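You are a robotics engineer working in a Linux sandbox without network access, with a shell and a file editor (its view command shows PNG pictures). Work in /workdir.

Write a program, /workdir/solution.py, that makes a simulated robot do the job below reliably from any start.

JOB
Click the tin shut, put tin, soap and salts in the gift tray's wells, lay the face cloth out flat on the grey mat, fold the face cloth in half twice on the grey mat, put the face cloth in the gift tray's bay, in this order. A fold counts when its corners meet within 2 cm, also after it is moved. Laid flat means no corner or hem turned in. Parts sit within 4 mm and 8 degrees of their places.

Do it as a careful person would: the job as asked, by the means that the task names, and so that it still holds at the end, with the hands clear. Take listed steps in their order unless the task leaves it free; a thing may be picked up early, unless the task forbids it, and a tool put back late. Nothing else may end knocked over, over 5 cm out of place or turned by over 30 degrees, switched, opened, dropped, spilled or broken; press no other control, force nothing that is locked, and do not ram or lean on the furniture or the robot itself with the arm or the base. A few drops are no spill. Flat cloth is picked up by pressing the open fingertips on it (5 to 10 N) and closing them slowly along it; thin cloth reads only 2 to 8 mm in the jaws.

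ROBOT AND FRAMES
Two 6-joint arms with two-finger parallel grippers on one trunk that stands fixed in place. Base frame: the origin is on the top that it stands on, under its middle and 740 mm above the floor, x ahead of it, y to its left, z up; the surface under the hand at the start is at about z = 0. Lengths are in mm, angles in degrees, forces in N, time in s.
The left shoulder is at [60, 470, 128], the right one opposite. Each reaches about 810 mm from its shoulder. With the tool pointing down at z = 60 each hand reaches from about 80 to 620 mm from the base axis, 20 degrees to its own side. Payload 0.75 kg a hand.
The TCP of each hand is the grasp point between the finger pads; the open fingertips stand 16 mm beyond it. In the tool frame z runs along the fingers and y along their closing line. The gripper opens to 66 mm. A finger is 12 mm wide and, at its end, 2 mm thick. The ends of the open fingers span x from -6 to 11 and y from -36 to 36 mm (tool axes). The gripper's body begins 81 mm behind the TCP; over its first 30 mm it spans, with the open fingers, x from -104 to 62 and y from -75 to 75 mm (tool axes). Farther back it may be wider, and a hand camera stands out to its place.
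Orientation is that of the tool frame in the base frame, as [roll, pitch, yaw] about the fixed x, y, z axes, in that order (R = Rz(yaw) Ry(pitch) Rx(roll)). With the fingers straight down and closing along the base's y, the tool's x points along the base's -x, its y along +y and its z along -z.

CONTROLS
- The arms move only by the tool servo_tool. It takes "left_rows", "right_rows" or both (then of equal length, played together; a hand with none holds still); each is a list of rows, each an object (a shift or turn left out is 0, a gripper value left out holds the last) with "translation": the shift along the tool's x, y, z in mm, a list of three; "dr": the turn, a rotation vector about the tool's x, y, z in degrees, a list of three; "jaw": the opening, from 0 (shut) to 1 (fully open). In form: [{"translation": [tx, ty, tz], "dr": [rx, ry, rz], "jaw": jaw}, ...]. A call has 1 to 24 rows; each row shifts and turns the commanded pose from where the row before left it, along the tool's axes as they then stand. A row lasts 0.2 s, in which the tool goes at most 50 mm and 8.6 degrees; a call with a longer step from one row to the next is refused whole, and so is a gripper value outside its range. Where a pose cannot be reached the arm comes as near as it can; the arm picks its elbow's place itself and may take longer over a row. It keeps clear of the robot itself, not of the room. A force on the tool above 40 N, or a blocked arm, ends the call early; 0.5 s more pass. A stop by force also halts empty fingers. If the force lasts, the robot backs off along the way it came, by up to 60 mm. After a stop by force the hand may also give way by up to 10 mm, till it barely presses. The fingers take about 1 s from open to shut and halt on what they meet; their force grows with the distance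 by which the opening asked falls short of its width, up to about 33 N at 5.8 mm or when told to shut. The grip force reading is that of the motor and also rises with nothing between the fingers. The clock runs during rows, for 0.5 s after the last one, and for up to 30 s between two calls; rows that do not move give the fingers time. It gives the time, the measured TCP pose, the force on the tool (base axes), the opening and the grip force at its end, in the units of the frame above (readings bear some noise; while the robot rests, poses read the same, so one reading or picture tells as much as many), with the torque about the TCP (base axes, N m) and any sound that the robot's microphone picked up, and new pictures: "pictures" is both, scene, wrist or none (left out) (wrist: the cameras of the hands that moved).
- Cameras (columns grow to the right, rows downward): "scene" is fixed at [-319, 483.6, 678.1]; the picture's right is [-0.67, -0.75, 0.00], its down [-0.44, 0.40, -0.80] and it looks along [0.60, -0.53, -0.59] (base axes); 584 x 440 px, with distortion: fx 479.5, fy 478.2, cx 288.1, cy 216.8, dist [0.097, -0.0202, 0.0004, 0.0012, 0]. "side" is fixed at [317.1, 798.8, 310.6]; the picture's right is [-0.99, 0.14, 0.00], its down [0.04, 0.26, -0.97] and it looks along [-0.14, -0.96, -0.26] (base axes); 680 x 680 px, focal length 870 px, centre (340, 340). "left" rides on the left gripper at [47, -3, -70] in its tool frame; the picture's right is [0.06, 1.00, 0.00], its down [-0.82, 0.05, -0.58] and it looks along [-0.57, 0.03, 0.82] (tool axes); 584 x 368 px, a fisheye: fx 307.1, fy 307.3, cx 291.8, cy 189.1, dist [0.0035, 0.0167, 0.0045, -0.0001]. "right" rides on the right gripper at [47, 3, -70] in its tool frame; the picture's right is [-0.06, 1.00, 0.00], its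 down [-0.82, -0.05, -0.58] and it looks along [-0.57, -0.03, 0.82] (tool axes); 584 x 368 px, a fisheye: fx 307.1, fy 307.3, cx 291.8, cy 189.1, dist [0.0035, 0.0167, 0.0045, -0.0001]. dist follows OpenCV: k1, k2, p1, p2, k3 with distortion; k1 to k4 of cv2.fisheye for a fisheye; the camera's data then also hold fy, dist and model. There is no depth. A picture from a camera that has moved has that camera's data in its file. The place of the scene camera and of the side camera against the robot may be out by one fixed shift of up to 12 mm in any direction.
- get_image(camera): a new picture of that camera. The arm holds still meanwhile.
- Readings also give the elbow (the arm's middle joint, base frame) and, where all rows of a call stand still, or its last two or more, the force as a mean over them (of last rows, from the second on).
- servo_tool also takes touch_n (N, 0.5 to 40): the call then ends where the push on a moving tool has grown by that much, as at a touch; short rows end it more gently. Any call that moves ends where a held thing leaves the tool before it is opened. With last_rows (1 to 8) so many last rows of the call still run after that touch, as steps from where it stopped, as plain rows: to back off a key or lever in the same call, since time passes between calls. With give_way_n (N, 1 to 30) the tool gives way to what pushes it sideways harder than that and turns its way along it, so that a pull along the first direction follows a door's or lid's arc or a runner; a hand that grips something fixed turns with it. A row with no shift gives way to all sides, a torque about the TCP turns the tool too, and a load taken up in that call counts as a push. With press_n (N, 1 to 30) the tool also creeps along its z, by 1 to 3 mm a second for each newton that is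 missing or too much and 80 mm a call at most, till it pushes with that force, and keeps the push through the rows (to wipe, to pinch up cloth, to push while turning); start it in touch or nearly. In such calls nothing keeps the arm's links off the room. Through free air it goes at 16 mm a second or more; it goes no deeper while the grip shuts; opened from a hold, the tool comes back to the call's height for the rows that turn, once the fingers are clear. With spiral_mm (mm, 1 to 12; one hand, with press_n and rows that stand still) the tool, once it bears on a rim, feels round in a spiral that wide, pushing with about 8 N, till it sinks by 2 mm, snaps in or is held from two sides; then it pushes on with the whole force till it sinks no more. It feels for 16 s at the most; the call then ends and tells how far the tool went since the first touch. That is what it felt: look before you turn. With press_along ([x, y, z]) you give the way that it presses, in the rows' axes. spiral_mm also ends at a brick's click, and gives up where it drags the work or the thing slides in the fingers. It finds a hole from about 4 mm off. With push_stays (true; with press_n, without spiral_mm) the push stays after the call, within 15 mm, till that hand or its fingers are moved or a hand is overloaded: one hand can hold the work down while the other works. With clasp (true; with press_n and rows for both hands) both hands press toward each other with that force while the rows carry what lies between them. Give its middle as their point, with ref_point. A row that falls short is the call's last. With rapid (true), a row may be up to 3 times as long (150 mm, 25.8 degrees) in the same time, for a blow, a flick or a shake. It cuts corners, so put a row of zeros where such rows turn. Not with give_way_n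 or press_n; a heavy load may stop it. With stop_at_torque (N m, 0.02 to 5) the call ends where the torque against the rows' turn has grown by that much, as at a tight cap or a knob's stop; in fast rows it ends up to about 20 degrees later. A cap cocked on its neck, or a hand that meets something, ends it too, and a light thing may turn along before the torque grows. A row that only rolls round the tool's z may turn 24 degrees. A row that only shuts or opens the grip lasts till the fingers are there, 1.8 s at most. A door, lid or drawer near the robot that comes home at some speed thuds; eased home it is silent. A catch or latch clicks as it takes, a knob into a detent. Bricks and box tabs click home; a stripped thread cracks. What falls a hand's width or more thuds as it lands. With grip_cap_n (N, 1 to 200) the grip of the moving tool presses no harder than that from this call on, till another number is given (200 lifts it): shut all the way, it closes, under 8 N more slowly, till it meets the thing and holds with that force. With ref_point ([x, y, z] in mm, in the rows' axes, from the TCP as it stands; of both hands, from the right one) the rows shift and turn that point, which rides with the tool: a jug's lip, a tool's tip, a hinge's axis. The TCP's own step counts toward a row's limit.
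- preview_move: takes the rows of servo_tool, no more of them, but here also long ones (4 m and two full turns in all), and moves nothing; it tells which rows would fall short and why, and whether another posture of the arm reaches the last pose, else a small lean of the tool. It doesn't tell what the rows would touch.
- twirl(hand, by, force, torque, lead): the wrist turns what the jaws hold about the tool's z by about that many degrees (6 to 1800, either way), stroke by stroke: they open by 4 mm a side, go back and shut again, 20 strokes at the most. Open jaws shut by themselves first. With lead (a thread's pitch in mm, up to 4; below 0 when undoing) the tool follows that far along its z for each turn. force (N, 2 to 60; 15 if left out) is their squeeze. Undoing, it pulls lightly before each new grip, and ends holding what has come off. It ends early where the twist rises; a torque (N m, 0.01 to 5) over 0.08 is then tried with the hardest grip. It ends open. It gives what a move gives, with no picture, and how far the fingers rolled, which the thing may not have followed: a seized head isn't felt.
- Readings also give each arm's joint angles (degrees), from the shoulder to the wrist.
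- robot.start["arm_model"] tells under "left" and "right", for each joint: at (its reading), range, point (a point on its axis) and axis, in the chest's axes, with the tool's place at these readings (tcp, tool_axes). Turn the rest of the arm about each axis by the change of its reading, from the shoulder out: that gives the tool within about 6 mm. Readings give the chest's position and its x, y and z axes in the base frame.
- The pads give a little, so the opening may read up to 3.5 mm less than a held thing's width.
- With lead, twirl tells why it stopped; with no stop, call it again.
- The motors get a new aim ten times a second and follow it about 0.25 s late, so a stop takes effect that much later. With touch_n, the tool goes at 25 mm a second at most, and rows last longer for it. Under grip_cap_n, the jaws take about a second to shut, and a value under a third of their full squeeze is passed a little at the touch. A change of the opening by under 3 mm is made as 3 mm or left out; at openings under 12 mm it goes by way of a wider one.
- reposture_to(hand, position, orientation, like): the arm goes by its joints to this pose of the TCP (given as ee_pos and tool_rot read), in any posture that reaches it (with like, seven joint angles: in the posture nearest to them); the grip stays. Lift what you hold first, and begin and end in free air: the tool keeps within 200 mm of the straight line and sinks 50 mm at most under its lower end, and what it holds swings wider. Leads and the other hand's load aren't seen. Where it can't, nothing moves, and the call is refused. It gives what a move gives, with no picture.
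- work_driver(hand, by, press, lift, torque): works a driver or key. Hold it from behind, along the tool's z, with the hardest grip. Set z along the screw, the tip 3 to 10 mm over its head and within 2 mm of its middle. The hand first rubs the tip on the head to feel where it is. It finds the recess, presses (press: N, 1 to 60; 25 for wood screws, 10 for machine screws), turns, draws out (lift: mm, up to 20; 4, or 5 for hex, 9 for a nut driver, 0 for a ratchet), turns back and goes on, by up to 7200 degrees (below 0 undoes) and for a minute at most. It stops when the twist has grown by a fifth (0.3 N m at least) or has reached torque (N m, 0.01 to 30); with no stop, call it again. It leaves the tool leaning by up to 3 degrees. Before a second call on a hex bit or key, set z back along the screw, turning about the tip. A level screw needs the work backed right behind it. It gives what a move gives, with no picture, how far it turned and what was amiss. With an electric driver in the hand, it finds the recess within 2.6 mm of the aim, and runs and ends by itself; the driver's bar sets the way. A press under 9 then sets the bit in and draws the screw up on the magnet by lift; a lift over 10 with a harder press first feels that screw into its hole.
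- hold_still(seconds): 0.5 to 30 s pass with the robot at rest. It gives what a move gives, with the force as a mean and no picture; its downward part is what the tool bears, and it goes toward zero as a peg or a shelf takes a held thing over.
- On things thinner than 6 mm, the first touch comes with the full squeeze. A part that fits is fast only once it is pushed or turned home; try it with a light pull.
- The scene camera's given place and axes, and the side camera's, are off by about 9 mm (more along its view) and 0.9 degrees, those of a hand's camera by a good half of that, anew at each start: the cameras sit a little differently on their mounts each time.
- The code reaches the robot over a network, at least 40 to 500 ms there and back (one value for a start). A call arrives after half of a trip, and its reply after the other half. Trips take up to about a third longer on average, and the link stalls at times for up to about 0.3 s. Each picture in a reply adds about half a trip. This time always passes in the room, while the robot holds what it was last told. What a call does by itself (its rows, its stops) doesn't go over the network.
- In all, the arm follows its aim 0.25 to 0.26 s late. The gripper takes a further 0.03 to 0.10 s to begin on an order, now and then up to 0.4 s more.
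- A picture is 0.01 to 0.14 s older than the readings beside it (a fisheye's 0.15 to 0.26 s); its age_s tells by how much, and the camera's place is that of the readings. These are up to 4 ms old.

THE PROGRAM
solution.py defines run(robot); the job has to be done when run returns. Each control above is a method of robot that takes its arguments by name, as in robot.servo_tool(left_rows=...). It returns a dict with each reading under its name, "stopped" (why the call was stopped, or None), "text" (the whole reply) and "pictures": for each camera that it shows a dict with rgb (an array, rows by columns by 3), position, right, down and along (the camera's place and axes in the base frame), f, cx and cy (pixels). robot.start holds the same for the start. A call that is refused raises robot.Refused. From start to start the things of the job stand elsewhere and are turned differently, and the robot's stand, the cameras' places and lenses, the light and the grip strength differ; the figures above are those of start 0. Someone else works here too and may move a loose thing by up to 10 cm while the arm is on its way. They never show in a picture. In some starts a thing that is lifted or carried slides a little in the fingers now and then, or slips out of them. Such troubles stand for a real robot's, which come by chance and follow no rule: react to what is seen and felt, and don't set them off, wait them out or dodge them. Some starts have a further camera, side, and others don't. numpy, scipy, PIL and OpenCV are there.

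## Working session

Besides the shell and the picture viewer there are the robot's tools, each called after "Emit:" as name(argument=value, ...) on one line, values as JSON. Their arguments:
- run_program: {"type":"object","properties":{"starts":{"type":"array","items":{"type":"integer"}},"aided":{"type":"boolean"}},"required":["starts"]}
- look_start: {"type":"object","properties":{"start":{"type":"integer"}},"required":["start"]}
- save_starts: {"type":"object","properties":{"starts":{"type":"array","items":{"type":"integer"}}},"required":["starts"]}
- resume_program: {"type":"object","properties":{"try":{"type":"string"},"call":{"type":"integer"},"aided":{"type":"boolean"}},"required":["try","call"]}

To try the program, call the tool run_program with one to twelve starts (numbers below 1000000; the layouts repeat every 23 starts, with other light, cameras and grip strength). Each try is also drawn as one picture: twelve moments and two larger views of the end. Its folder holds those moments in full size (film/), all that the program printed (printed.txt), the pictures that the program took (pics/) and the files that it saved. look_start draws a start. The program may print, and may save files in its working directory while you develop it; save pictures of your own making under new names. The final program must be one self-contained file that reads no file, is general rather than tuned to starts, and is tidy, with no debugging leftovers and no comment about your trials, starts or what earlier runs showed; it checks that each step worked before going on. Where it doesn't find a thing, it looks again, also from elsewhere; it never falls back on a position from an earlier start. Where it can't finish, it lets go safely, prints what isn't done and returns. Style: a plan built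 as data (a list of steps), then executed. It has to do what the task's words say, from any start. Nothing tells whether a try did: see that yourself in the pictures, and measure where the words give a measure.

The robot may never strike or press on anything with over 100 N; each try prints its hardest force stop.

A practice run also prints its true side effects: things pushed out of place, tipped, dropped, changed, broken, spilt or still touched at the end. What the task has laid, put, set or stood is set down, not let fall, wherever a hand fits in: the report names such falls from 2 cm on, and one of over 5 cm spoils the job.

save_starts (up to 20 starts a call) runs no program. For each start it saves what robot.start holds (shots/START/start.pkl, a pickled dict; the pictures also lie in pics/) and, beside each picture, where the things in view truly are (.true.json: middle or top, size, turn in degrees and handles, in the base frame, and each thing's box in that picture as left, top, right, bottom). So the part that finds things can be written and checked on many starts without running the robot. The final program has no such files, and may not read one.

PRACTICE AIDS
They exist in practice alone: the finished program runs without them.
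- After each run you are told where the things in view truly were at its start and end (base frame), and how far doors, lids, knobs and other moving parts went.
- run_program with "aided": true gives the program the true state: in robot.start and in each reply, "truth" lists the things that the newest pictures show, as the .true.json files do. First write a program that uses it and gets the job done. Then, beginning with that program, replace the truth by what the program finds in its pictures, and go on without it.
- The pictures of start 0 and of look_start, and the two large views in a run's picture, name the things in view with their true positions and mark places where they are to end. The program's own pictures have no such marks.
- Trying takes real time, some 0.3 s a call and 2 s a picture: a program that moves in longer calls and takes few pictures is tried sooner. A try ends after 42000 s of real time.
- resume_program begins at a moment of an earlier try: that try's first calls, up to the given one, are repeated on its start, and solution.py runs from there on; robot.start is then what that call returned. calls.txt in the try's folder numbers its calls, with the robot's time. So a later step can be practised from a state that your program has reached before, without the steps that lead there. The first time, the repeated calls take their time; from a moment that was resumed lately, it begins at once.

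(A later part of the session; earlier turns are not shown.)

```bash
cd /workdir && cat src/d_world.py src/e_cloth_view.py
```

```text
# ---------------------------------------------------------------- looking and calibrating

HAND_POINTS = np.array([[x, y, z] for x, y, z in (
    (3, -36, 12), (3, 36, 12), (3, -50, -45), (3, 50, -45), (25, -75, -85), (25, 75, -85), (-25, -75, -85),
    (-25, 75, -85), (62, 0, -85), (-104, -25, -95), (-104, 25, -95), (-104, 0, -140), (0, 0, -140), (0, 0, -200))])


def room_for_hand(pose, bases):
    """How far a hand at this pose stays from the mast and the arms' bases."""
    points = carry(tool_frame(pose), HAND_POINTS)
    mast = norm(points[:, :2] + np.outer(np.maximum(points[:, 2] - 80, 0), [0.3, 0]))
    room = (mast - np.interp(points[:, 2], [60, 75, 95, 110], [50, 35, 35, 24])).min()
    for base in bases:
        room = min(room, (norm(points[:, :2] - base) - np.where(points[:, 2] < 25, 112, 78)).min())
    return room


def room_between(first, second):
    """How far two hands at these poses stay from each other."""
    way = unit(first[:2] - second[:2])
    near, far = (carry(tool_frame(pose), HAND_POINTS)[:, :2] @ way for pose in (second, first))
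    return far.min() - near.max()


class Sighting:
    """A shape seen by a hand's camera, with the arm's readings at that moment."""

    def __init__(self, arm, thing, fit, play):
        self.arm, self.thing, self.local = arm, thing, fit.local
        self.joints, self.read = arm.joints, arm.read
        spread = 0.36 * np.linalg.inv(fit.information + np.diag([1e-3] * 3 + [1e-2] * 3))
        spread += np.diag(np.repeat(play, 3) ** 2)
        self.whiten = np.linalg.cholesky(np.linalg.inv(spread)).T


class World:
    """Where tray and mat are, and the arms' calibration against them."""

    def __init__(self, rig):
        self.rig = rig
        self.arms = (rig.left, rig.right)
        self.places = {}
        self.sightings = []

    @property
    def tray(self):
        return self.places[TRAY]

    @property
    def mat(self):
        return self.places[MAT]

    def can_stand(self, arm, pose, room=15):
        return room_for_hand(pose, [other.base for other in self.arms]) > room and arm.reaches(pose)

    def headroom(self, pose):
        """How far the hand's body stays above the tray and the filled wells."""
        points = carry(inverse(self.tray) @ tool_frame(pose), HAND_POINTS[2:])
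        tops = np.where(outside_box(points, (0, 0), TRAY_SIZE) < 12, TRAY_TOP, 0.0)
        tops[outside_box(points, (0, TIN_WELL[1]), (186, 60)) < 18] = 68
        return (points[:, 2] - tops).min()

    def rest_pose(self, arm):
        """Out of the other arm's way, high over the table."""
        point = arm.base + [210, -0.1 * arm.base[1]]
        return stance(point, 220, arm.outward(point))

    def park(self, arm, **options):
        rest = self.rest_pose(arm)
        if norm(arm.goal[:3] - rest[:3]) > 5 and not self.travel(arm, rest, **options):
            free = stance(arm.goal[:2] + [60, 0], arm.goal[2] + 80, arm.goal[3])
            if not (self.rig.go(arm, free, speed=80) and self.travel(arm, rest, **options)):
                raise Trouble("the " + arm.side + " arm is held up")

    def within_reach(self, arm, pose):
        """The pose, drawn at its height toward the arm's rest as far as it must be."""
        way = (self.rest_pose(arm) - pose) * [1, 1, 0, 1, 1, 1]
        return next((pose + way * share for share in np.arange(0, 1, 0.04) if arm.reaches(pose + way * share)), pose)

    def travel(self, arm, pose, height=110, speed=220, **options):
        """Go to a pose by way of a safe height."""
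        path = []
        if norm(pose[:2] - arm.goal[:2]) > 30:
            first, last = (shifted(end, up=max(height - end[2], 0)) for end in (arm.goal, pose))
            count = math.ceil(max(norm((last - first)[:3]) / 88, norm((last - first)[3:]) / 21))
            shares = np.linspace(0, 1, count + 1)[int(arm.goal[2] >= height):count + int(pose[2] < height)]
            path = [self.within_reach(arm, first + (last - first) * share) for share in shares]
        return self.rig.go(arm, *path, pose, speed=speed, **options)

    def vantage(self, arm, target, distance, twist, tilt, aim):
        """A pose near the wished one whose camera sees `target` at the angle `aim` from the fingers' line."""
        wishes = sorted(((abs(more) / 30 + abs(lean) / 8 + (1 - near) * 14, more, lean, near)
                         for more in range(-150, 151, 30) for lean in (-16, -8, 0, 8, 16, 32, 48)
                         for near in (1.0, 0.9, 0.8)))
        for _, more, lean, near in wishes:
            yaw = arm.outward(target) + twist + more
            pose = stance((0, 0), 0, yaw, heading(yaw) * (tilt + lean))
            tool = tool_frame(pose)
            sight = tool[:3, :3] @ turn([0, -aim, 0])[:, 2]
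            pose[:3] += raised(target, 0) - sight * distance * near - carry(tool, arm.mount[:3, 3])
            if pose[2] > 100 and abs(tilt + lean) < 40 and self.can_stand(arm, pose, 40):
                return pose
        return None

    def camera(self, arm):
        """The arm's newest picture, placed by the calibration."""
        if arm.side not in self.rig.reply["pictures"]:
            self.rig.stay([arm], 2, pictures="wrist")
        camera = Camera(self.rig.reply["pictures"][arm.side])
        camera.place = arm.true_tool() @ arm.mount
        return camera

    def look(self, arm, target, distance, twist, tilt, aim=30):
        """A picture of the target by that arm's camera, or None if it cannot get there."""
        pose = self.vantage(arm, target, distance, twist, tilt, aim)
        if pose is None:
            return None
        other = self.arms[arm is self.arms[0]]
        if norm(other.goal[:2] - pose[:2]) < 330:
            self.park(other)
        self.travel(arm, pose, rest=2, jaw=FULL_GAP, pictures="wrist")
        return self.camera(arm)

    def clear_for(self, thing, camera):
        """The pixels in which nothing known hides the thing's edges."""
        clear = clear_mask(camera.rgb) & ~ndimage.binary_dilation(cloth_mask(camera.rgb), iterations=4)
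        if thing is MAT and TRAY in self.places:
            clear &= ~box_mask(camera, self.tray, TRAY_SIZE, TRAY_TOP, 15)
        return clear

    def level(self, place):
        return flat_frame(place[0, 3], place[1, 3], bearing(place[:, 0]))

    def discover(self, arm, thing, spots, part):
        """Search the table for a thing, from one spot after another."""
        for spot, twist in spots:
            for _ in range(2):
                camera = self.look(arm, spot, 430, twist, -28)
                if camera is None:
                    break
                fit = thing.find(camera, self.clear_for(thing, camera))
                if thing.trusts(fit, part):
                    self.places[thing] = self.level(camera.place @ fit.local)
                    self.note(arm, thing, fit)
                    return True
                if not thing.trusts(fit, 0.2):
                    break
                spot = (camera.place @ fit.local)[:2, 3]
        return False

    def note(self, arm, thing, fit):
        self.sightings.append(Sighting(arm, thing, fit, (0.1, 0.05) if thing is None else (0.7, 0.15)))
        self.adjust()

    def sight(self, arm, thing, camera):
        """Add the picture's view of a thing that is already known to the calibration."""
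        clear = self.clear_for(thing, camera)
        fit = max((thing.fit(camera, self.places[thing], reach, clear) for reach in (8, 24)),
                  key=lambda fit: fit.agreed)
        if thing.trusts(fit, 0.25) and norm((camera.place @ fit.local - self.places[thing])[:3, 3]) < 45:
            self.note(arm, thing, fit)
            return True
        return False

    def follow_tray(self, camera, hidden=False, search=False):
        """Update the tray's place from a picture; False if the picture does not bear it out."""
        clear = clear_mask(camera.rgb) & ~ndimage.binary_dilation(cloth_mask(camera.rgb) | hidden, iterations=4)
        fits = [TRAY.fit(camera, self.tray, reach, clear, True) for reach in (8, 24)]
        if search and max(fit.share for fit in fits) < 0.5:
            fits += [TRAY.fit(camera, place, 12, clear, True) for place in TRAY.search(camera, clear)]
        for fit in sorted(fits, key=lambda fit: -fit.agreed * fit.share):
            place = self.level(camera.place @ fit.local)
            share, agreed = (0.3, 25) if norm((place - self.tray)[:2, 3]) < 8 else (0.5, 70)
            print("   tray", fit.agreed, "%.2f" % fit.share, (inverse(self.tray) @ place)[:2, 3])  # DEBUG
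            if fit.share > share and fit.agreed > agreed:
                self.places[TRAY] = place
                return True
        return False

    def sight_fingers(self, arm, camera):
        """Tie the camera to the fingertips that it sees."""
        fit = finger_edges(arm.gap).fit(camera, camera.place @ inverse(arm.mount), 8, np.ones(camera.rgb.shape[:2]))
        if fit.share > 0.8:
            self.note(arm, None, fit)

    def adjust(self):
        """Fit joint offsets, camera mounts and the things' places to all sightings."""
        things = list(self.places)
        priors = np.tile([1.0, 0.7, 0.7, 2.5, 2.5, 2.5, 5, 5, 5, 0.5, 0.5, 0.5], 2)

        def unpack(values):
            arms = {arm: (part[:6], arm.given_mount @ nudge(part[6:]))
                    for arm, part in zip(self.arms, values[:24].reshape(2, 12))}
            places = {thing: self.places[thing] @ flat_frame(*part)
                      for thing, part in zip(things, values[24:].reshape(-1, 3))}
            return arms, places

        def misses(values):
            arms, places = unpack(values)
            rows = [values[:24] / priors]
            for seen in self.sightings:
                offsets, mount = arms[seen.arm]
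                expected = inverse(mount)
                if seen.thing is not None:
                    expected = expected @ inverse(seen.arm.correction(seen.joints, offsets) @ seen.read)
                    expected = expected @ places[seen.thing]
                miss = expected @ inverse(seen.local)
                rows.append(seen.whiten @ np.r_[miss[:3, 3], turn_of(miss[:3, :3])])
            return np.concatenate(rows)

        mounts = [inverse(arm.given_mount) @ arm.mount for arm in self.arms]
        values = [np.r_[arm.offsets, mount[:3, 3], turn_of(mount[:3, :3])] for arm, mount in zip(self.arms, mounts)]
        solved = least_squares(misses, np.concatenate(values + [np.zeros(3 * len(things))]),
                               loss="soft_l1", f_scale=2.0, max_nfev=12, ftol=1e-3)
        arms, self.places = unpack(solved.x)
        for arm, (offsets, mount) in arms.items():
            before = arm.pose()
            arm.offsets, arm.mount = offsets, mount
            arm.goal = arm.goal + arm.pose() - before
        print("   adjust", len(self.sightings), "chi %.2f" % np.abs(solved.fun).mean(), np.abs(solved.fun).max().round(1), solved.x[:24], self.tray[:2, 3])  # DEBUG

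    def survey(self):
        """Find tray and mat, and calibrate each arm on several views of them."""
        left, right = self.arms
        self.rig.move({arm: [self.rest_pose(arm)] for arm in self.arms}, speed=220, jaw=FULL_GAP)
        if not self.discover(left, TRAY, [((260, 170), 90), ((260, 20), 150), ((200, 280), -150), ((400, 170), 150),
                                          ((150, 120), 150)], 0.45):
            raise Trouble("the gift tray was not found")
        for distance, twist, tilt in ((350, 150, -25), (260, 60, -5), (240, -30, 0), (330, -130, -15)):
            camera = self.look(left, self.tray[:2, 3], distance, twist, tilt)
            if camera is not None and self.sight(left, TRAY, camera) and tilt >= -5:
                camera.place = left.true_tool() @ left.mount
                self.sight_fingers(left, camera)
        if not self.discover(right, MAT, [((190, -170), -150), ((190, -170), 150), ((300, -250), -150),
                                          ((250, -50), -150), ((250, -350), 150)], 0.5):
            raise Trouble("the grey mat was not found")
        between = (self.tray[:2, 3] + self.mat[:2, 3]) / 2
        for arm, target, distance, twist, tilt in (
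                (right, self.mat[:2, 3], 370, -60, -20), (right, between, 350, 0, 10),
                (right, self.mat[:2, 3], 400, 60, -20), (right, self.mat[:2, 3], 310, 150, -5),
                (left, between, 380, -150, -35), (left, self.mat[:2, 3], 370, 0, 12)):
            camera = self.look(arm, target, distance, twist, tilt)
            for thing in (MAT, TRAY) if camera is not None else ():
                self.sight(arm, thing, camera)
                camera.place = arm.true_tool() @ arm.mount
            if camera is not None and arm is right and tilt >= -5:
                self.sight_fingers(arm, camera)


# ---------------------------------------------------------------- the cloth in pictures

CLOTH_SIDE, CLOTH_HEIGHT, LAYER = 280.0, 3.0, 6.0


def fit_line(points):
    """A point on the best line, its direction (first point to last) and the points' scatter."""
    middle = points.mean(0)
    _, spread, axes = np.linalg.svd(points - middle, full_matrices=False)
    return middle, axes[0] * np.sign(axes[0] @ (points[-1] - points[0])), spread[1] / math.sqrt(len(points))


def meeting(point_a, way_a, point_b, way_b):
    return point_a + way_a * ((point_b - point_a) @ across(way_b)) / (way_a @ across(way_b) + 1e-9)


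class Corner:
    """A corner of the cloth's outline; `flaw` is small for a true corner that lies flat."""

    def __init__(self, point, inward, angle, flaw):
        self.point, self.inward, self.angle, self.flaw = point, inward, angle, flaw

    def inside(self, depth):
        return self.point + depth * heading(self.inward)


def outside_polygon(points, polygon):
    """How far each point lies outside a polygon; below 0 inside it."""
    polygon = np.asarray(polygon, np.float32)
    return np.array([-cv2.pointPolygonTest(polygon, (float(x), float(y)), True) for x, y in points])


class Sheet:
    """The four-sided figure that fits an outline. Its corners: far right, far left, near left, near right."""

    def __init__(self, outline):
        corners = cv2.boxPoints(cv2.minAreaRect(outline.astype(np.float32))).astype(float)
        corners = np.array(sorted(corners, key=lambda corner: (bearing(corner - corners.mean(0)) + 90) % 360))
        for reach in (16, 6, 4):
            lines = [self.edge(outline, a, b, reach) for a, b in zip(corners, np.roll(corners, -1, 0))]
            corners = np.array([meeting(*lines[k - 1], *lines[k]) for k in range(4)])
        self.corners, self.middle = corners, corners.mean(0)
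        self.sides = norm(np.roll(corners, -1, 0) - corners)
        self.ahead = unit(corners[0] + corners[1] - corners[2] - corners[3])
        self.size = np.array([self.sides[1::2].mean(), self.sides[::2].mean()])
        self.misfit = max(np.abs(outside_polygon(outline, corners)).max(), outside_polygon(corners, outline).max() - 2)

    @staticmethod
    def edge(outline, start, end, reach):
        way = unit(end - start)
        share = (outline - start) @ way / norm(end - start)
        near = (np.abs((outline - start) @ across(way)) < reach) & (np.abs(share - 0.5) < 0.44)
        return fit_line(outline[near][np.argsort(share[near])])[:2] if near.sum() > 12 else (start, way)

    def corner(self, index):
        return Corner(self.corners[index], bearing(self.middle - self.corners[index]), 90.0, 0.0)


class ClothView:
    """The cloth's outline on the table, anticlockwise in steps of 2 mm, from one picture."""

    STEP = 2.0

    def __init__(self, camera, z=CLOTH_HEIGHT):
        self.camera = camera
        self.outline, self.open = np.zeros((0, 2)), np.zeros(0, bool)
        labels, count = ndimage.label(cloth_mask(camera.rgb))
        patches = []
        for label in np.flatnonzero(np.bincount(labels.ravel())[1:] > 300) + 1:
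            middle = camera.on_plane(np.argwhere(labels == label).mean(0)[::-1], z)
            if -120 < middle[0] < 620 and abs(middle[1]) < 750:
                patches.append(labels == label)
        self.mask = ndimage.binary_fill_holes(max(patches, key=np.sum)) if patches else None
        if patches:
            self.trace(z)

    def trace(self, z):
        fine = cv2.resize(cv2.GaussianBlur(self.mask.astype(np.float32), (0, 0), 0.6), None, fx=3, fy=3)
        contours, _ = cv2.findContours((fine > 0.5).astype(np.uint8), cv2.RETR_EXTERNAL, cv2.CHAIN_APPROX_NONE)
        pixels = ndimage.gaussian_filter1d((max(contours, key=len)[:, 0] - 1) / 3, 2, axis=0, mode="wrap")
        points = self.camera.on_plane(pixels, z)[:, :2]
        free = sample(clear_mask(self.camera.rgb, 3).astype(np.uint8), pixels, 0) > 0
        if cv2.contourArea(points.astype(np.float32), True) < 0:
            points, free = points[::-1], free[::-1]
        along = np.r_[0, np.cumsum(np.minimum(norm(np.diff(points, axis=0)), 10))]
        marks = np.arange(0, along[-1], self.STEP)
        self.outline = np.stack([np.interp(marks, along, values) for values in points.T], -1)
        self.open = np.interp(marks, along, free) > 0.99

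    @property
    def whole(self):
        return len(self.open) > 0 and self.open.mean() > 0.99

    @property
    def area(self):
        return cv2.contourArea(self.outline.astype(np.float32)) if len(self.outline) else 0.0

    @property
    def middle(self):
        moments = cv2.moments(self.outline.astype(np.float32))
        return np.array([moments["m10"], moments["m01"]]) / moments["m00"]

    def front(self, way, depth):
        """The point `depth` inside the outline, straight that way from its middle."""
        ray = self.middle + np.outer(np.arange(0, 260, 2.0), way)
        return ray[max(np.flatnonzero(outside_polygon(ray, self.outline) < -depth), default=0)]

    def edge_offset(self, start, end, outward, reach):
        """How far outward of the line from start to end the cloth's edge lies; None if it does not show."""
        if not len(self.outline):
            return None
        share = (self.outline - start) @ (end - start) / norm(end - start) ** 2
        normal = across(unit(end - start))
        offsets = (self.outline - start) @ normal * np.sign(normal @ outward)
        facing = -across(unit(np.roll(self.outline, -2, 0) - np.roll(self.outline, 2, 0))) @ outward
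        offsets = offsets[self.open & (share > 0) & (share < 1) & (np.abs(offsets) < reach) & (facing > 0.9)]
        return float(np.median(offsets)) if len(offsets) > 6 else None

    def corner_near(self, corner, legs, reach=22.0):
        """The corner expected at that point, from its two edges that run along `legs`; None if neither shows."""
        for span in (reach, 7.0):
            offsets = [self.edge_offset(corner + unit(leg) * 4, corner + leg, -unit(other), span)
                       for leg, other in (legs, legs[::-1])]
            corner = corner - sum(unit(other) * (offset or 0.0) for offset, other in zip(offsets, legs[::-1]))
        print("   corner", offsets)  # DEBUG
        return None if offsets == [None, None] else corner

    def full_square(self):
        """The corners of the square that the cloth would cover if it lay open."""
        best = (-1.0, None)
        for angle in range(90):
            axes = np.array([heading(angle), heading(angle + 90)])
            local = self.outline @ axes.T
            ends = np.array([np.percentile(local, 2, 0) + CLOTH_SIDE / 2, np.percentile(local, 98, 0) - CLOTH_SIDE / 2])
            for x, y in np.ndindex(2, 2):
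                centre = np.array([ends[x, 0], ends[y, 1]])
                score = np.exp(-(outside_box(local, centre, (CLOTH_SIDE, CLOTH_SIDE)) / 4) ** 2).sum()
                if score > best[0]:
                    best = (score, box_corners(centre, (CLOTH_SIDE, CLOTH_SIDE)) @ axes)
        return best[1]

    def corners(self, leg=34):
        """The outline's sharp corners, the best first."""
        count, far, near = len(self.outline), round(leg / self.STEP), 3
        if count < 4 * far:
            return []
        before, after = (unit(np.roll(self.outline, shift, 0) - self.outline) for shift in (7, -7))
        bend = np.where((across(after) * before).sum(1) > 0, (before * after).sum(1), -1)
        found = []
        for index in np.flatnonzero((bend > -0.62) & (bend == ndimage.maximum_filter1d(bend, 13, mode="wrap"))):
            legs = [(index + way * np.arange(near, far + 1)) % count for way in (-1, 1)]
            if not self.open[(index + np.arange(-10, 11)) % count].all():
                continue
            legs = [leg[np.logical_and.accumulate(self.open[leg])] for leg in legs]
            (point_a, way_a, scatter_a), (point_b, way_b, scatter_b) = (fit_line(self.outline[leg]) for leg in legs)
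            point = meeting(point_a, way_a, point_b, way_b)
            angle = math.degrees(math.acos(np.clip(way_a @ way_b, -1, 1)))
            flaw = abs(angle - 90) / 10 + scatter_a + scatter_b + norm(self.outline - point).min() / 2
            found.append(Corner(point, bearing(way_a + way_b), angle, flaw))
        return sorted(found, key=lambda corner: corner.flaw)
```

```bash
cd /workdir && cat src/g_packer.py
```

```text
# ---------------------------------------------------------------- handling tin, lid, soap and salts

class Hold:
    """A part in the jaws: its frame in the tool's, and how the camera saw it when it was taken."""

    def __init__(self, part, local, seen):
        self.part, self.local, self.seen = part, local, seen

    def pose(self, foot, yaw):
        """The hand's pose that has the part's foot at this point."""
        pose = stance(foot, foot[2], yaw)
        pose[:3] += foot - (tool_frame(pose) @ self.local)[:3, 3]
        return pose


class Packer:
    """The left hand's work with the small parts."""

    VIEWS = ((270, 60, -5), (270, -60, -5), (330, 150, -15), (330, -130, -15), (400, 0, -25), (400, 120, -30))

    def __init__(self, world):
        self.world, self.rig, self.arm = world, world.rig, world.rig.left
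        self.places = {}
        self.seated = set()

    # ------------------------------------------------------------ seeing

    def ground(self, point):
        """The height of what a part would stand on at a point; None far from the tray."""
        local = carry(inverse(self.world.tray), raised(point, 0))
        if outside_box(local, (0, 0), TRAY_SIZE) > 0:
            return 0.0 if norm(local) < 350 and norm(point[:2]) > 65 else None
        return BAY_FLOOR if outside_box(local, BAY_CENTRE, BAY_SIZE) < 0 else TRAY_TOP

    def well(self, part):
        centre, depth = WELLS[part]
        return self.world.tray @ flat_frame(*centre, 0, TRAY_TOP - depth)

    def picture(self, hold=None, search=False):
        """The newest picture; the tray's place is brought up to date from it."""
        camera = self.world.camera(self.arm)
        places = dict(self.places)
        if hold:
            places[hold.part] = self.arm.true_tool() @ hold.local
        hidden = sum(cover(camera, carry(place, part.bulk)) for part, place in places.items()) > 0
        self.tray_seen = self.world.follow_tray(camera, hidden, search)
        self.places.update({part: self.well(part) for part in self.seated})
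        return camera

    def spot(self, part, camera, hold=None):
        """Update a part's place from a picture; False if it does not show."""
        view = PartView(part, camera)
        if hold:
            view.clear &= ~ndimage.binary_dilation(hold.part.colour(camera.rgb) > 0.3, iterations=3)
        place, score = view.near(self.places[part]) if part in self.places else (None, 0.0)
        if score < 0.8:
            place, score = max((place, score), view.search(self.ground), key=lambda fit: fit[1])
        print("   spot", part.name, "%.2f" % score, None if place is None else carry(inverse(self.world.tray), place[:3, 3]))  # DEBUG
        if score > 0.55:
            self.places[part] = place
        return score > 0.55

    def find(self, *parts):
        """Look over the tray, from further places if need be, till all these parts have shown."""
        missing = set(parts)
        for distance, twist, tilt in self.VIEWS:
            if self.world.look(self.arm, carry(self.world.tray, raised(BAY_CENTRE, 0)), distance, twist, tilt):
                camera = self.picture(search=True)
                for part in (set(self.places) | missing) - self.seated:
                    if self.tray_seen and self.spot(part, camera):
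                        missing.discard(part)
                if self.tray_seen and not missing:
                    return
        raise Trouble(" and ".join(part.name for part in missing) + " could not be found")

    def in_jaws(self, part, local):
        """Where the newest picture shows the held part in the tool's frame, or None."""
        camera = Camera(self.rig.reply["pictures"][self.arm.side])
        camera.place = self.arm.mount
        seen, score = PartView(part, camera).near(local, rises=True)
        print("   in jaws", "%.2f" % score, seen[:3, 3] - local[:3, 3], self.arm.gap)  # DEBUG
        return seen if score > 0.5 and self.arm.gap > part.width - 6 else None

    # ------------------------------------------------------------ planning

    def finger_room(self, part, pose, opening):
        """How far the opened fingers stay from the other parts and from the tray's walls."""
        fingers = pose[:2] + np.outer([-1, 1], across(heading(pose[3]))) * (opening / 2 + 3)
        room = [norm(fingers - place[:2, 3]).min() - other.radius - 6 - 0.3 * (place[2, 3] + other.height - pose[2])
                for other, place in self.places.items()
                if other is not part and place[2, 3] + other.height > pose[2] - 3
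                and norm(place[:2, 3] - pose[:2]) > 15]
        if pose[2] < TRAY_TOP + 1.5:
            local = carry(inverse(self.world.tray), raised(fingers, 0))
            walls = np.maximum(-outside_box(local, BAY_CENTRE, BAY_SIZE), outside_box(local, (0, 0), TRAY_SIZE))
            room.append(walls.min() - 7)
        return min(room + [10.0])

    def best_stance(self, part, place, opening, goal=None):
        """The hand's pose for a part at `place` that also suits `goal`; a round part is not turned on the way."""
        goal = place if goal is None else goal
        spin = 0 if part.round else wrap(bearing(goal[:, 1]) - bearing(place[:, 1]), 180)
        over_walls = np.clip(TRAY_TOP + 2 - place[2, 3], part.grip_height, max(part.height - 8, part.grip_height))
        choices = []
        for more in range(0, 360, 15 if part.round else 180):
            yaw = self.arm.facing(place[:2, 3], bearing(place[:, 1]) + more)
            for height in {part.grip_height, over_walls}:
                first, last = (stance(spot[:2, 3], spot[2, 3] + height, yaw + turned)
                               for spot, turned in ((place, 0), (goal, spin)))
                room = min(self.finger_room(part, first, opening), self.finger_room(part, last, part.width + 12))
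                choices.append((abs(yaw + spin / 2 - self.arm.outward(first)) / 60 + height / 4 - room, first, last))
        for _, first, last in sorted(choices, key=lambda choice: choice[0]):
            if self.world.can_stand(self.arm, first, 20) and self.world.can_stand(self.arm, last, 20):
                return first
        if goal is place:
            raise Trouble(part.name + " is out of reach")
        return self.best_stance(part, place, opening)

    def route(self, hold, start, end):
        """A path of poses that keeps the held part and the fingers clear of the other parts."""
        foot = min((tool_frame(pose) @ hold.local)[2, 3] for pose in (start, end))
        tall = [(other, place) for other, place in self.places.items() if place[2, 3] + other.height > foot - 4]
        reach = max(hold.part.radius, hold.part.width / 2 + 12) + 5
        for side in sorted(range(-120, 121, 20), key=abs):
            middle = shifted((start + end) / 2, across(unit(end[:2] - start[:2])) * side)
            if self.world.can_stand(self.arm, middle) and all(
                    distance_to_leg(place[:2, 3], a[:2], b[:2]) > other.radius + reach
                    for other, place in tall for a, b in ((start, middle), (middle, end))):
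                return [start, middle, end]
        rise = max([place[2, 3] + other.height + 8 - foot for other, place in tall] + [0])
        return [shifted(start, up=rise), shifted(end, up=rise), end]

    def free_spot(self, part):
        """The place in the bay that is farthest from its walls and from the other parts."""
        def room(place):
            walls = -outside_box(carry(inverse(self.world.tray), place[:3, 3]), BAY_CENTRE, BAY_SIZE)
            return min([walls] + [norm(other[:2, 3] - place[:2, 3]) - 30
                                  for key, other in self.places.items() if key is not part])
        return max((self.world.tray @ flat_frame(BAY_CENTRE[0] + x, BAY_CENTRE[1] + y, 0, BAY_FLOOR)
                    for x in range(-50, 51, 25) for y in range(-50, 51, 25)), key=room)

    # ------------------------------------------------------------ acting

    def rise(self, jaw=None):
        pose = self.arm.goal
        self.rig.go(self.arm, shifted(pose, up=max(95 - pose[2], 30)), speed=120, jaw=jaw)

    def pick(self, part, goal=None):
        """Take a part after two close looks at it; None if it is not where it was or is not held."""
        arm, opening = self.arm, min(part.width + 20, FULL_GAP)
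        grasp = self.best_stance(part, self.places[part], opening, goal)
        top = self.places[part][2, 3] + part.height
        hover = shifted(grasp, heading(grasp[3]) * (-35 if part is SALTS else 0), max(85, top + 25) - grasp[2])
        self.world.travel(arm, hover, height=95, jaw=FULL_GAP, rest=2, pictures="wrist")
        for close in (False, True):
            before = self.places[part]
            if not self.spot(part, self.picture()) or norm((self.places[part] - before)[:2, 3]) > (4 if close else 15):
                self.rise()
                return None
            place = self.places[part]
            grasp[:2] = place[:2, 3]
            if not part.round:
                grasp[3] += wrap(bearing(place[:, 1]) - grasp[3], 180)
            if not close:
                self.rig.go(arm, shifted(grasp, up=top + 9 - grasp[2]), speed=90, rest=2, pictures="wrist")
        self.rig.lower(arm, grasp, (10, 4.5, 0), jaw=opening)
        self.rig.stay([arm], 3, jaw=0, pictures="wrist")
        local = inverse(arm.true_tool()) @ flat_frame(*place[:2, 3], arm.pose()[3] + 90, place[2, 3])
        local[1, 3] = 0
        seen = self.in_jaws(part, local)
        if seen is None:
            self.let_go(part)
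            return None
        del self.places[part]
        return Hold(part, local, seen)

    def let_go(self, part):
        self.rig.stay([self.arm], jaw=min(part.width + 12, FULL_GAP))
        self.rise()

    def bring(self, hold, place, rim, aside=0.0):
        """Carry the held part over `place`, or `aside` of it, a little above `rim`; False if it is lost."""
        arm, part, now = self.arm, hold.part, self.arm.goal
        yaw = now[3] + (0 if part.round else wrap(bearing(place[:, 1]) - now[3], 180))
        seated = hold.pose(place[:3, 3], yaw)
        if not self.world.can_stand(arm, seated) or self.finger_room(part, seated, part.width + 12) < 0:
            yaw = self.best_stance(part, place, part.width + 12)[3]
        point = place[:2, 3] + heading(yaw) * aside
        tops = [other[2, 3] + key.height - 6 for key, other in self.places.items()
                if aside and norm(other[:2, 3] - point) < key.radius + part.radius + 15]
        end = hold.pose(raised(point, max(rim, TRAY_TOP, *tops) + 14), yaw)
        start = shifted(now, up=max(end[2] - now[2], 0))
        return self.rig.go(arm, start, *self.route(hold, start, end), speed=90, rest=2, pictures="wrist")

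    def slide(self, hold):
        """Allow for what the part has slid in the jaws; how far it slid, or None if it is gone."""
        seen = self.in_jaws(hold.part, hold.seen) if self.arm.side in self.rig.reply["pictures"] else None
        if seen is None:
            return None
        slid = (seen - hold.seen)[:3, 3] * [1, 0, 1]
        if norm(slid) > 1.2:
            hold.local, hold.seen = frame(slid) @ hold.local, seen
        return norm(slid)

    def feel_in(self, hold, place, rim):
        """Lower the part into a seat, circling lightly on its rim; True if it got down to `place`."""
        arm = self.arm
        yaw = arm.goal[3] + (0 if hold.part.round else wrap(bearing(place[:, 1]) - arm.goal[3], 180))
        mouth, depth = hold.pose(raised(place[:2, 3], rim), yaw), rim - place[2, 3]
        circles = [shifted(mouth, heading(45 * k) * (1.2 + 0.11 * k), -2 - 0.09 * k) for k in range(16)]
        if not (self.rig.lower(arm, mouth, (9.5, 5.5, 2)) and self.rig.play(
                {arm: [mouth] + [shifted(mouth, up=-2)] * 2 + circles + [shifted(mouth, up=-5)] * 3})):
            return False
        print("   felt", arm.pose() - mouth, arm.force)  # DEBUG
        if arm.pose()[2] > mouth[2] - 2.2:
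            return False
        mouth[:2] = (mouth[:2] + arm.pose()[:2]) / 2
        self.rig.lower(arm, mouth, (-depth,))
        print("   down", arm.pose() - mouth, arm.force)  # DEBUG
        return arm.pose()[2] < mouth[2] - depth + 2.5

    def set_down(self, hold):
        """Put the held part back on the bay's floor."""
        place = self.free_spot(hold.part)
        if self.bring(hold, place, TRAY_TOP) and self.slide(hold) is not None:
            self.rig.lower(self.arm, hold.pose(place[:3, 3], self.arm.goal[3]), (6, -1))
        self.places[hold.part] = place
        self.let_go(hold.part)

    def seat(self, part):
        """The frame that a part is to get to, and the height of the rim round it."""
        if part is LID:
            tin = self.places[TIN]
            return tin @ frame([0, 0, TIN.height - 6.5]), tin[2, 3] + TIN.height
        return self.well(part), TRAY_TOP

    def deliver(self, part):
        """Carry a part into its seat, which is looked at once more on the way, and let it go."""
        hold = self.pick(part, self.seat(part)[0])
        if hold is None:
            return False
        touched = False
        for _ in range(4):
            place, rim = self.seat(part)
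            self.bring(hold, place, rim, 40 if part is LID else 0)
            slid = self.slide(hold)
            if slid is None:
                self.rise(jaw=FULL_GAP)
                return False
            camera = self.picture(hold, search=True)
            if not (self.spot(TIN, camera, hold) if part is LID else self.tray_seen) or (touched and slid > 2.5):
                break
            if norm((self.seat(part)[0] - place)[:2, 3]) > 10:
                continue
            place, rim = self.seat(part)
            if part is LID and not (self.bring(hold, place, rim) and self.slide(hold) is not None):
                continue
            if self.feel_in(hold, place, rim):
                self.let_go(part)
                return True
            touched = True
        self.set_down(hold)
        return False

    # ------------------------------------------------------------ the steps

    def press_lid(self):
        """Press the lid home with shut fingers, harder till it snaps."""
        arm, place = self.arm, self.places[SHUT_TIN]
        touch = stance(place[:2, 3], place[2, 3] + SHUT_TIN.height + 2, arm.goal[3])
        self.world.travel(arm, shifted(touch, up=25), jaw=0, rest=4)
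        self.rig.lower(arm, touch, (8, 2))
        snaps = self.rig.snaps
        for force in (14, 30):
            if self.rig.snaps == snaps:
                self.rig.stay([arm], 12, press_n=force)
        self.rise()

    def shut_tin(self):
        self.find(TIN, LID, SOAP, SALTS)
        for _ in range(5):
            snaps = self.rig.snaps
            if self.deliver(LID):
                self.places[SHUT_TIN] = self.places.pop(TIN)
                if self.rig.snaps == snaps:
                    self.press_lid()
                if self.rig.snaps > snaps:
                    return
                self.places[TIN] = self.places.pop(SHUT_TIN)
                self.places[LID] = self.places[TIN] @ frame([0, 0, TIN.height - 4])
                hold = self.pick(LID)
                if hold:
                    self.set_down(hold)
            self.find(TIN, LID)
        raise Trouble("the tin did not click shut")

    def sits_in_well(self, part):
        """Whether a close look shows the part down in its well."""
        for _ in range(2):
            pose = self.best_stance(part, self.well(part), 0)
            self.world.travel(self.arm, stance(pose[:2] - heading(pose[3]) * 30, 100, pose[3]), height=100,
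                              jaw=FULL_GAP, rest=2, pictures="wrist")
            before = self.world.tray
            camera = self.picture(search=True)
            if norm((self.world.tray - before)[:2, 3]) < 10:
                break
        place, score = PartView(part.sunk(WELLS[part][1]), camera).near(self.well(part), rises=True)
        off = inverse(self.well(part)) @ place
        print("!  sits", part.name, "%.2f" % score, off[:3, 3], "%.1f" % bearing(off[:, 0]))  # DEBUG
        return score > 0.55 and norm(off[:2, 3]) < 5 and off[2, 3] < 0.65 * WELLS[part][1]

    def find_tray(self):
        for distance, twist, tilt in self.VIEWS:
            if self.world.look(self.arm, self.world.tray[:2, 3], distance + 40, twist, tilt):
                self.picture(search=True)
                if self.tray_seen:
                    return
        raise Trouble("the gift tray could not be found")

    def wall_grip(self, shift):
        """A pose astride the bay's wall, as nearly in line with the tray's middle and the shift as may be."""
        tray, half = self.world.tray, np.array(TRAY_SIZE) / 2 - 3
        spots = [((side * half[0], y), 90) for side in (-1, 1) for y in range(-115, 11, 25)]
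        spots += [((x, -half[1]), 0) for x in range(-75, 76, 25)]
        spots = [(carry(tray, raised(local, 0))[:2], bearing(tray[:, 0]) + yaw) for local, yaw in spots]
        for point, yaw in sorted(spots, key=lambda spot: abs((spot[0] - tray[:2, 3]) @ across(shift))):
            pose = stance(point, BAY_FLOOR + 7, self.arm.facing(point, yaw, 180))
            if all(self.world.can_stand(self.arm, shifted(pose, share * shift), 30) for share in (0, 1)):
                return pose
        raise Trouble("the gift tray's wall is out of reach")

    def slide_tray(self, point):
        """Slide the tray by its wall till its middle is at that point."""
        for _ in range(4):
            self.find_tray()
            shift = point - self.world.tray[:2, 3]
            print("!  tray off", shift, "%.1f" % bearing(self.world.tray[:, 0]))  # DEBUG
            if norm(shift) < 8:
                return
            pose = self.wall_grip(shift)
            self.world.travel(self.arm, shifted(pose, up=45), jaw=26, rest=3)
            if self.rig.lower(self.arm, pose, (18, 0)):
                self.rig.stay([self.arm], 3, jaw=0)
                if self.arm.gap > 2 and self.rig.go(self.arm, shifted(pose, shift), speed=50):
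                    self.world.places[TRAY] = frame(raised(shift, 0)) @ self.world.tray
                self.rig.stay([self.arm], 2, jaw=24)
            self.rise()
        raise Trouble("the gift tray would not slide")

    def fill_well(self, part):
        for attempt in range(5):
            if attempt or part not in self.places:
                self.find(part)
            if self.deliver(part):
                self.places[part] = self.well(part)
                if self.sits_in_well(part):
                    self.seated.add(part)
                    return
            print("! again", part.name)  # DEBUG
        raise Trouble(part.name + " did not go into the well")
```

```bash
cd /workdir && cat dev/build.sh dev/tell.py dev/w.py dev/e17.py dev/e18.py dev/logwrap.py
```

```text
#!/bin/bash
# usage: build.sh [experiment file]   (with logging wrapper)
cd /workdir
if [ -n "$1" ]; then cat src/[a-y]_*.py dev/cals.py "$@" dev/logwrap.py > solution.py; else cat src/[a-z]_*.py dev/logwrap.py > solution.py; fi
python3 -c "import ast;ast.parse(open('solution.py').read())"

def corners_now(rig,cam='side'):
    r=rig.robot
    o=r.get_image(camera=cam if cam in r.start['pictures'] else 'scene'); t=truth(o,'face cloth')
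    if t is None: t=truth(r.get_image(camera='scene'),'face cloth')
    return t
def tell(F,way=None):
    t=corners_now(F.world.rig)
    if t is None: return 'unseen'
    C=np.array(t['own_corners']); print('   cloth',C.astype(int).tolist(),t['lies_open'],t['top_z'])
    D=norm(C[:,None,:2]-C[None,:,:2]); o=t['lies_open']
    if D.max()<120:
        a=np.array([0,1.]) if way is None else way; Q=(C[:,:2]-C[:,:2].mean(0))@np.array([a,-across(a)]).T
        return '<4:%.0f al%s ac%s z%s top%.0f>'%(D.max(),Q[:,0].round().astype(int),Q[:,1].round().astype(int),C[:,2].astype(int),t['top_z'])
    if max(D[1,2],D[0,3])<60: return '<2: %s %s>'%((C[2]-C[1]).astype(int),(C[3]-C[0]).astype(int))
    return '<%.2f %s>'%(o,norm(C-np.roll(C,-1,0)).round().astype(int))

def trueC(F):
    t=corners_now(F.world.rig); return np.array(t['own_corners'],float) if t else np.zeros((4,3))
def uv(F,way,o=None):
    C=trueC(F); Q=(C[:,:2]-(C[:,:2].mean(0) if o is None else o))@np.array([way,-across(way)]).T
    print('   true',C.astype(int).tolist(),'way',np.round(way,4).tolist(),'o',None if o is None else np.round(o,1).tolist())
    return ' '.join('%d,%d,%d'%(round(a),round(b),round(z)) for (a,b),z in zip(Q,C[:,2]))
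def variant():
    import fcntl
    with open('/workdir/tmp/count.txt','a+') as f:
        fcntl.flock(f,fcntl.LOCK_EX); f.seek(0); n=len(f.read()); f.write('x')
    return n

def run(robot):
    s,rig,W,L,R=quick(robot); P=Packer(W); F=Folder(W,P)
    rig.move({arm:[W.rest_pose(arm)] for arm in W.arms},speed=220,jaw=FULL_GAP)
    try:
        F.make_room(); F.lay_flat(); print('! V')
        for step in(F.fold_once,F.fold_twice,F.pack):
            try: step()
            except Trouble as e:
                print('! trouble',e)
                if 'meet' not in str(e): break
    except Trouble as e: print('! trouble',e)
ECHO=0

def run(robot):
    rig,W,L,R,P,F,H=resumed(robot,S); n=variant(); print('! V',n)
    for k,v in VAR[n].items(): setattr(Hem,k,v)
    try:
        F.find(F.goal); F.fold_once()
        if GO: F.fold_twice()
    except Trouble as e: print('! trouble',e)
S=13; GO=False; VAR=[{}]; ECHO=900


import pickle as _pickle, time as _time
np.set_printoptions(suppress=True, linewidth=200, precision=1)
class _Log:
    def __init__(s, robot):
        s._r = robot; s.start = robot.start; s.Refused = robot.Refused; s.n = 0
        s.f = open('log.pkl', 'wb'); s.t0 = _time.time(); s.note(dict(name='start', kw={}, out=robot.start))
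    def note(s, rec):
        _pickle.dump(rec, s.f); s.f.flush()
    def __getattr__(s, name):
        def call(**kw):
            out = getattr(s._r, name)(**kw); s.n += 1; s._last = out
            s.note(dict(name=name, kw=kw, out=out, wall=_time.time() - s.t0))
            if name != 'preview_move' and 'time_s' in out:
                line = '#%d t%.1f w%.0f' % (s.n, out['time_s'], _time.time() - s.t0)
                for h in ('left', 'right'):
                    if h + '_rows' in kw:
                        line += ' %s %s F%s g%.1f/%.0f' % (h[0].upper(), np.array(out[h + '_ee_pos']), np.array(out[h + '_ft_force']).round(0), out[h + '_finger_gap'], out[h + '_grasp_force'])
                extra = [l for l in out['text'].split('\n') if l and not l.startswith(('time_s', 'left_', 'right_', 'chest', 'left joints', 'right joints'))]
                print(line, list(out.get('pictures') or {}) or '', ' | '.join(extra)[:260], flush=True)
            else:
                print('#%d' % s.n, name, kw.get('camera', ''), flush=True)
            return out
        return call
def truth(reply, name):
    return next((t for t in reply.get('truth', []) if t['name'] == name), None)
_run = run
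def run(robot):
    import sys, traceback
    real = sys.stdout; sys.stdout = open('trace.txt', 'w', buffering=1); log = _Log(robot)
    try:
        return _run(log)
    except BaseException:
        traceback.print_exc(file=sys.stdout); raise
    finally:
        sys.stdout.close(); sys.stdout = real
        print('wall %.0f s' % (_time.time() - log.t0), '|', ' / '.join(l.strip() for l in open('trace.txt') if l.startswith('!'))[:int(globals().get("ECHO",1500))])
```

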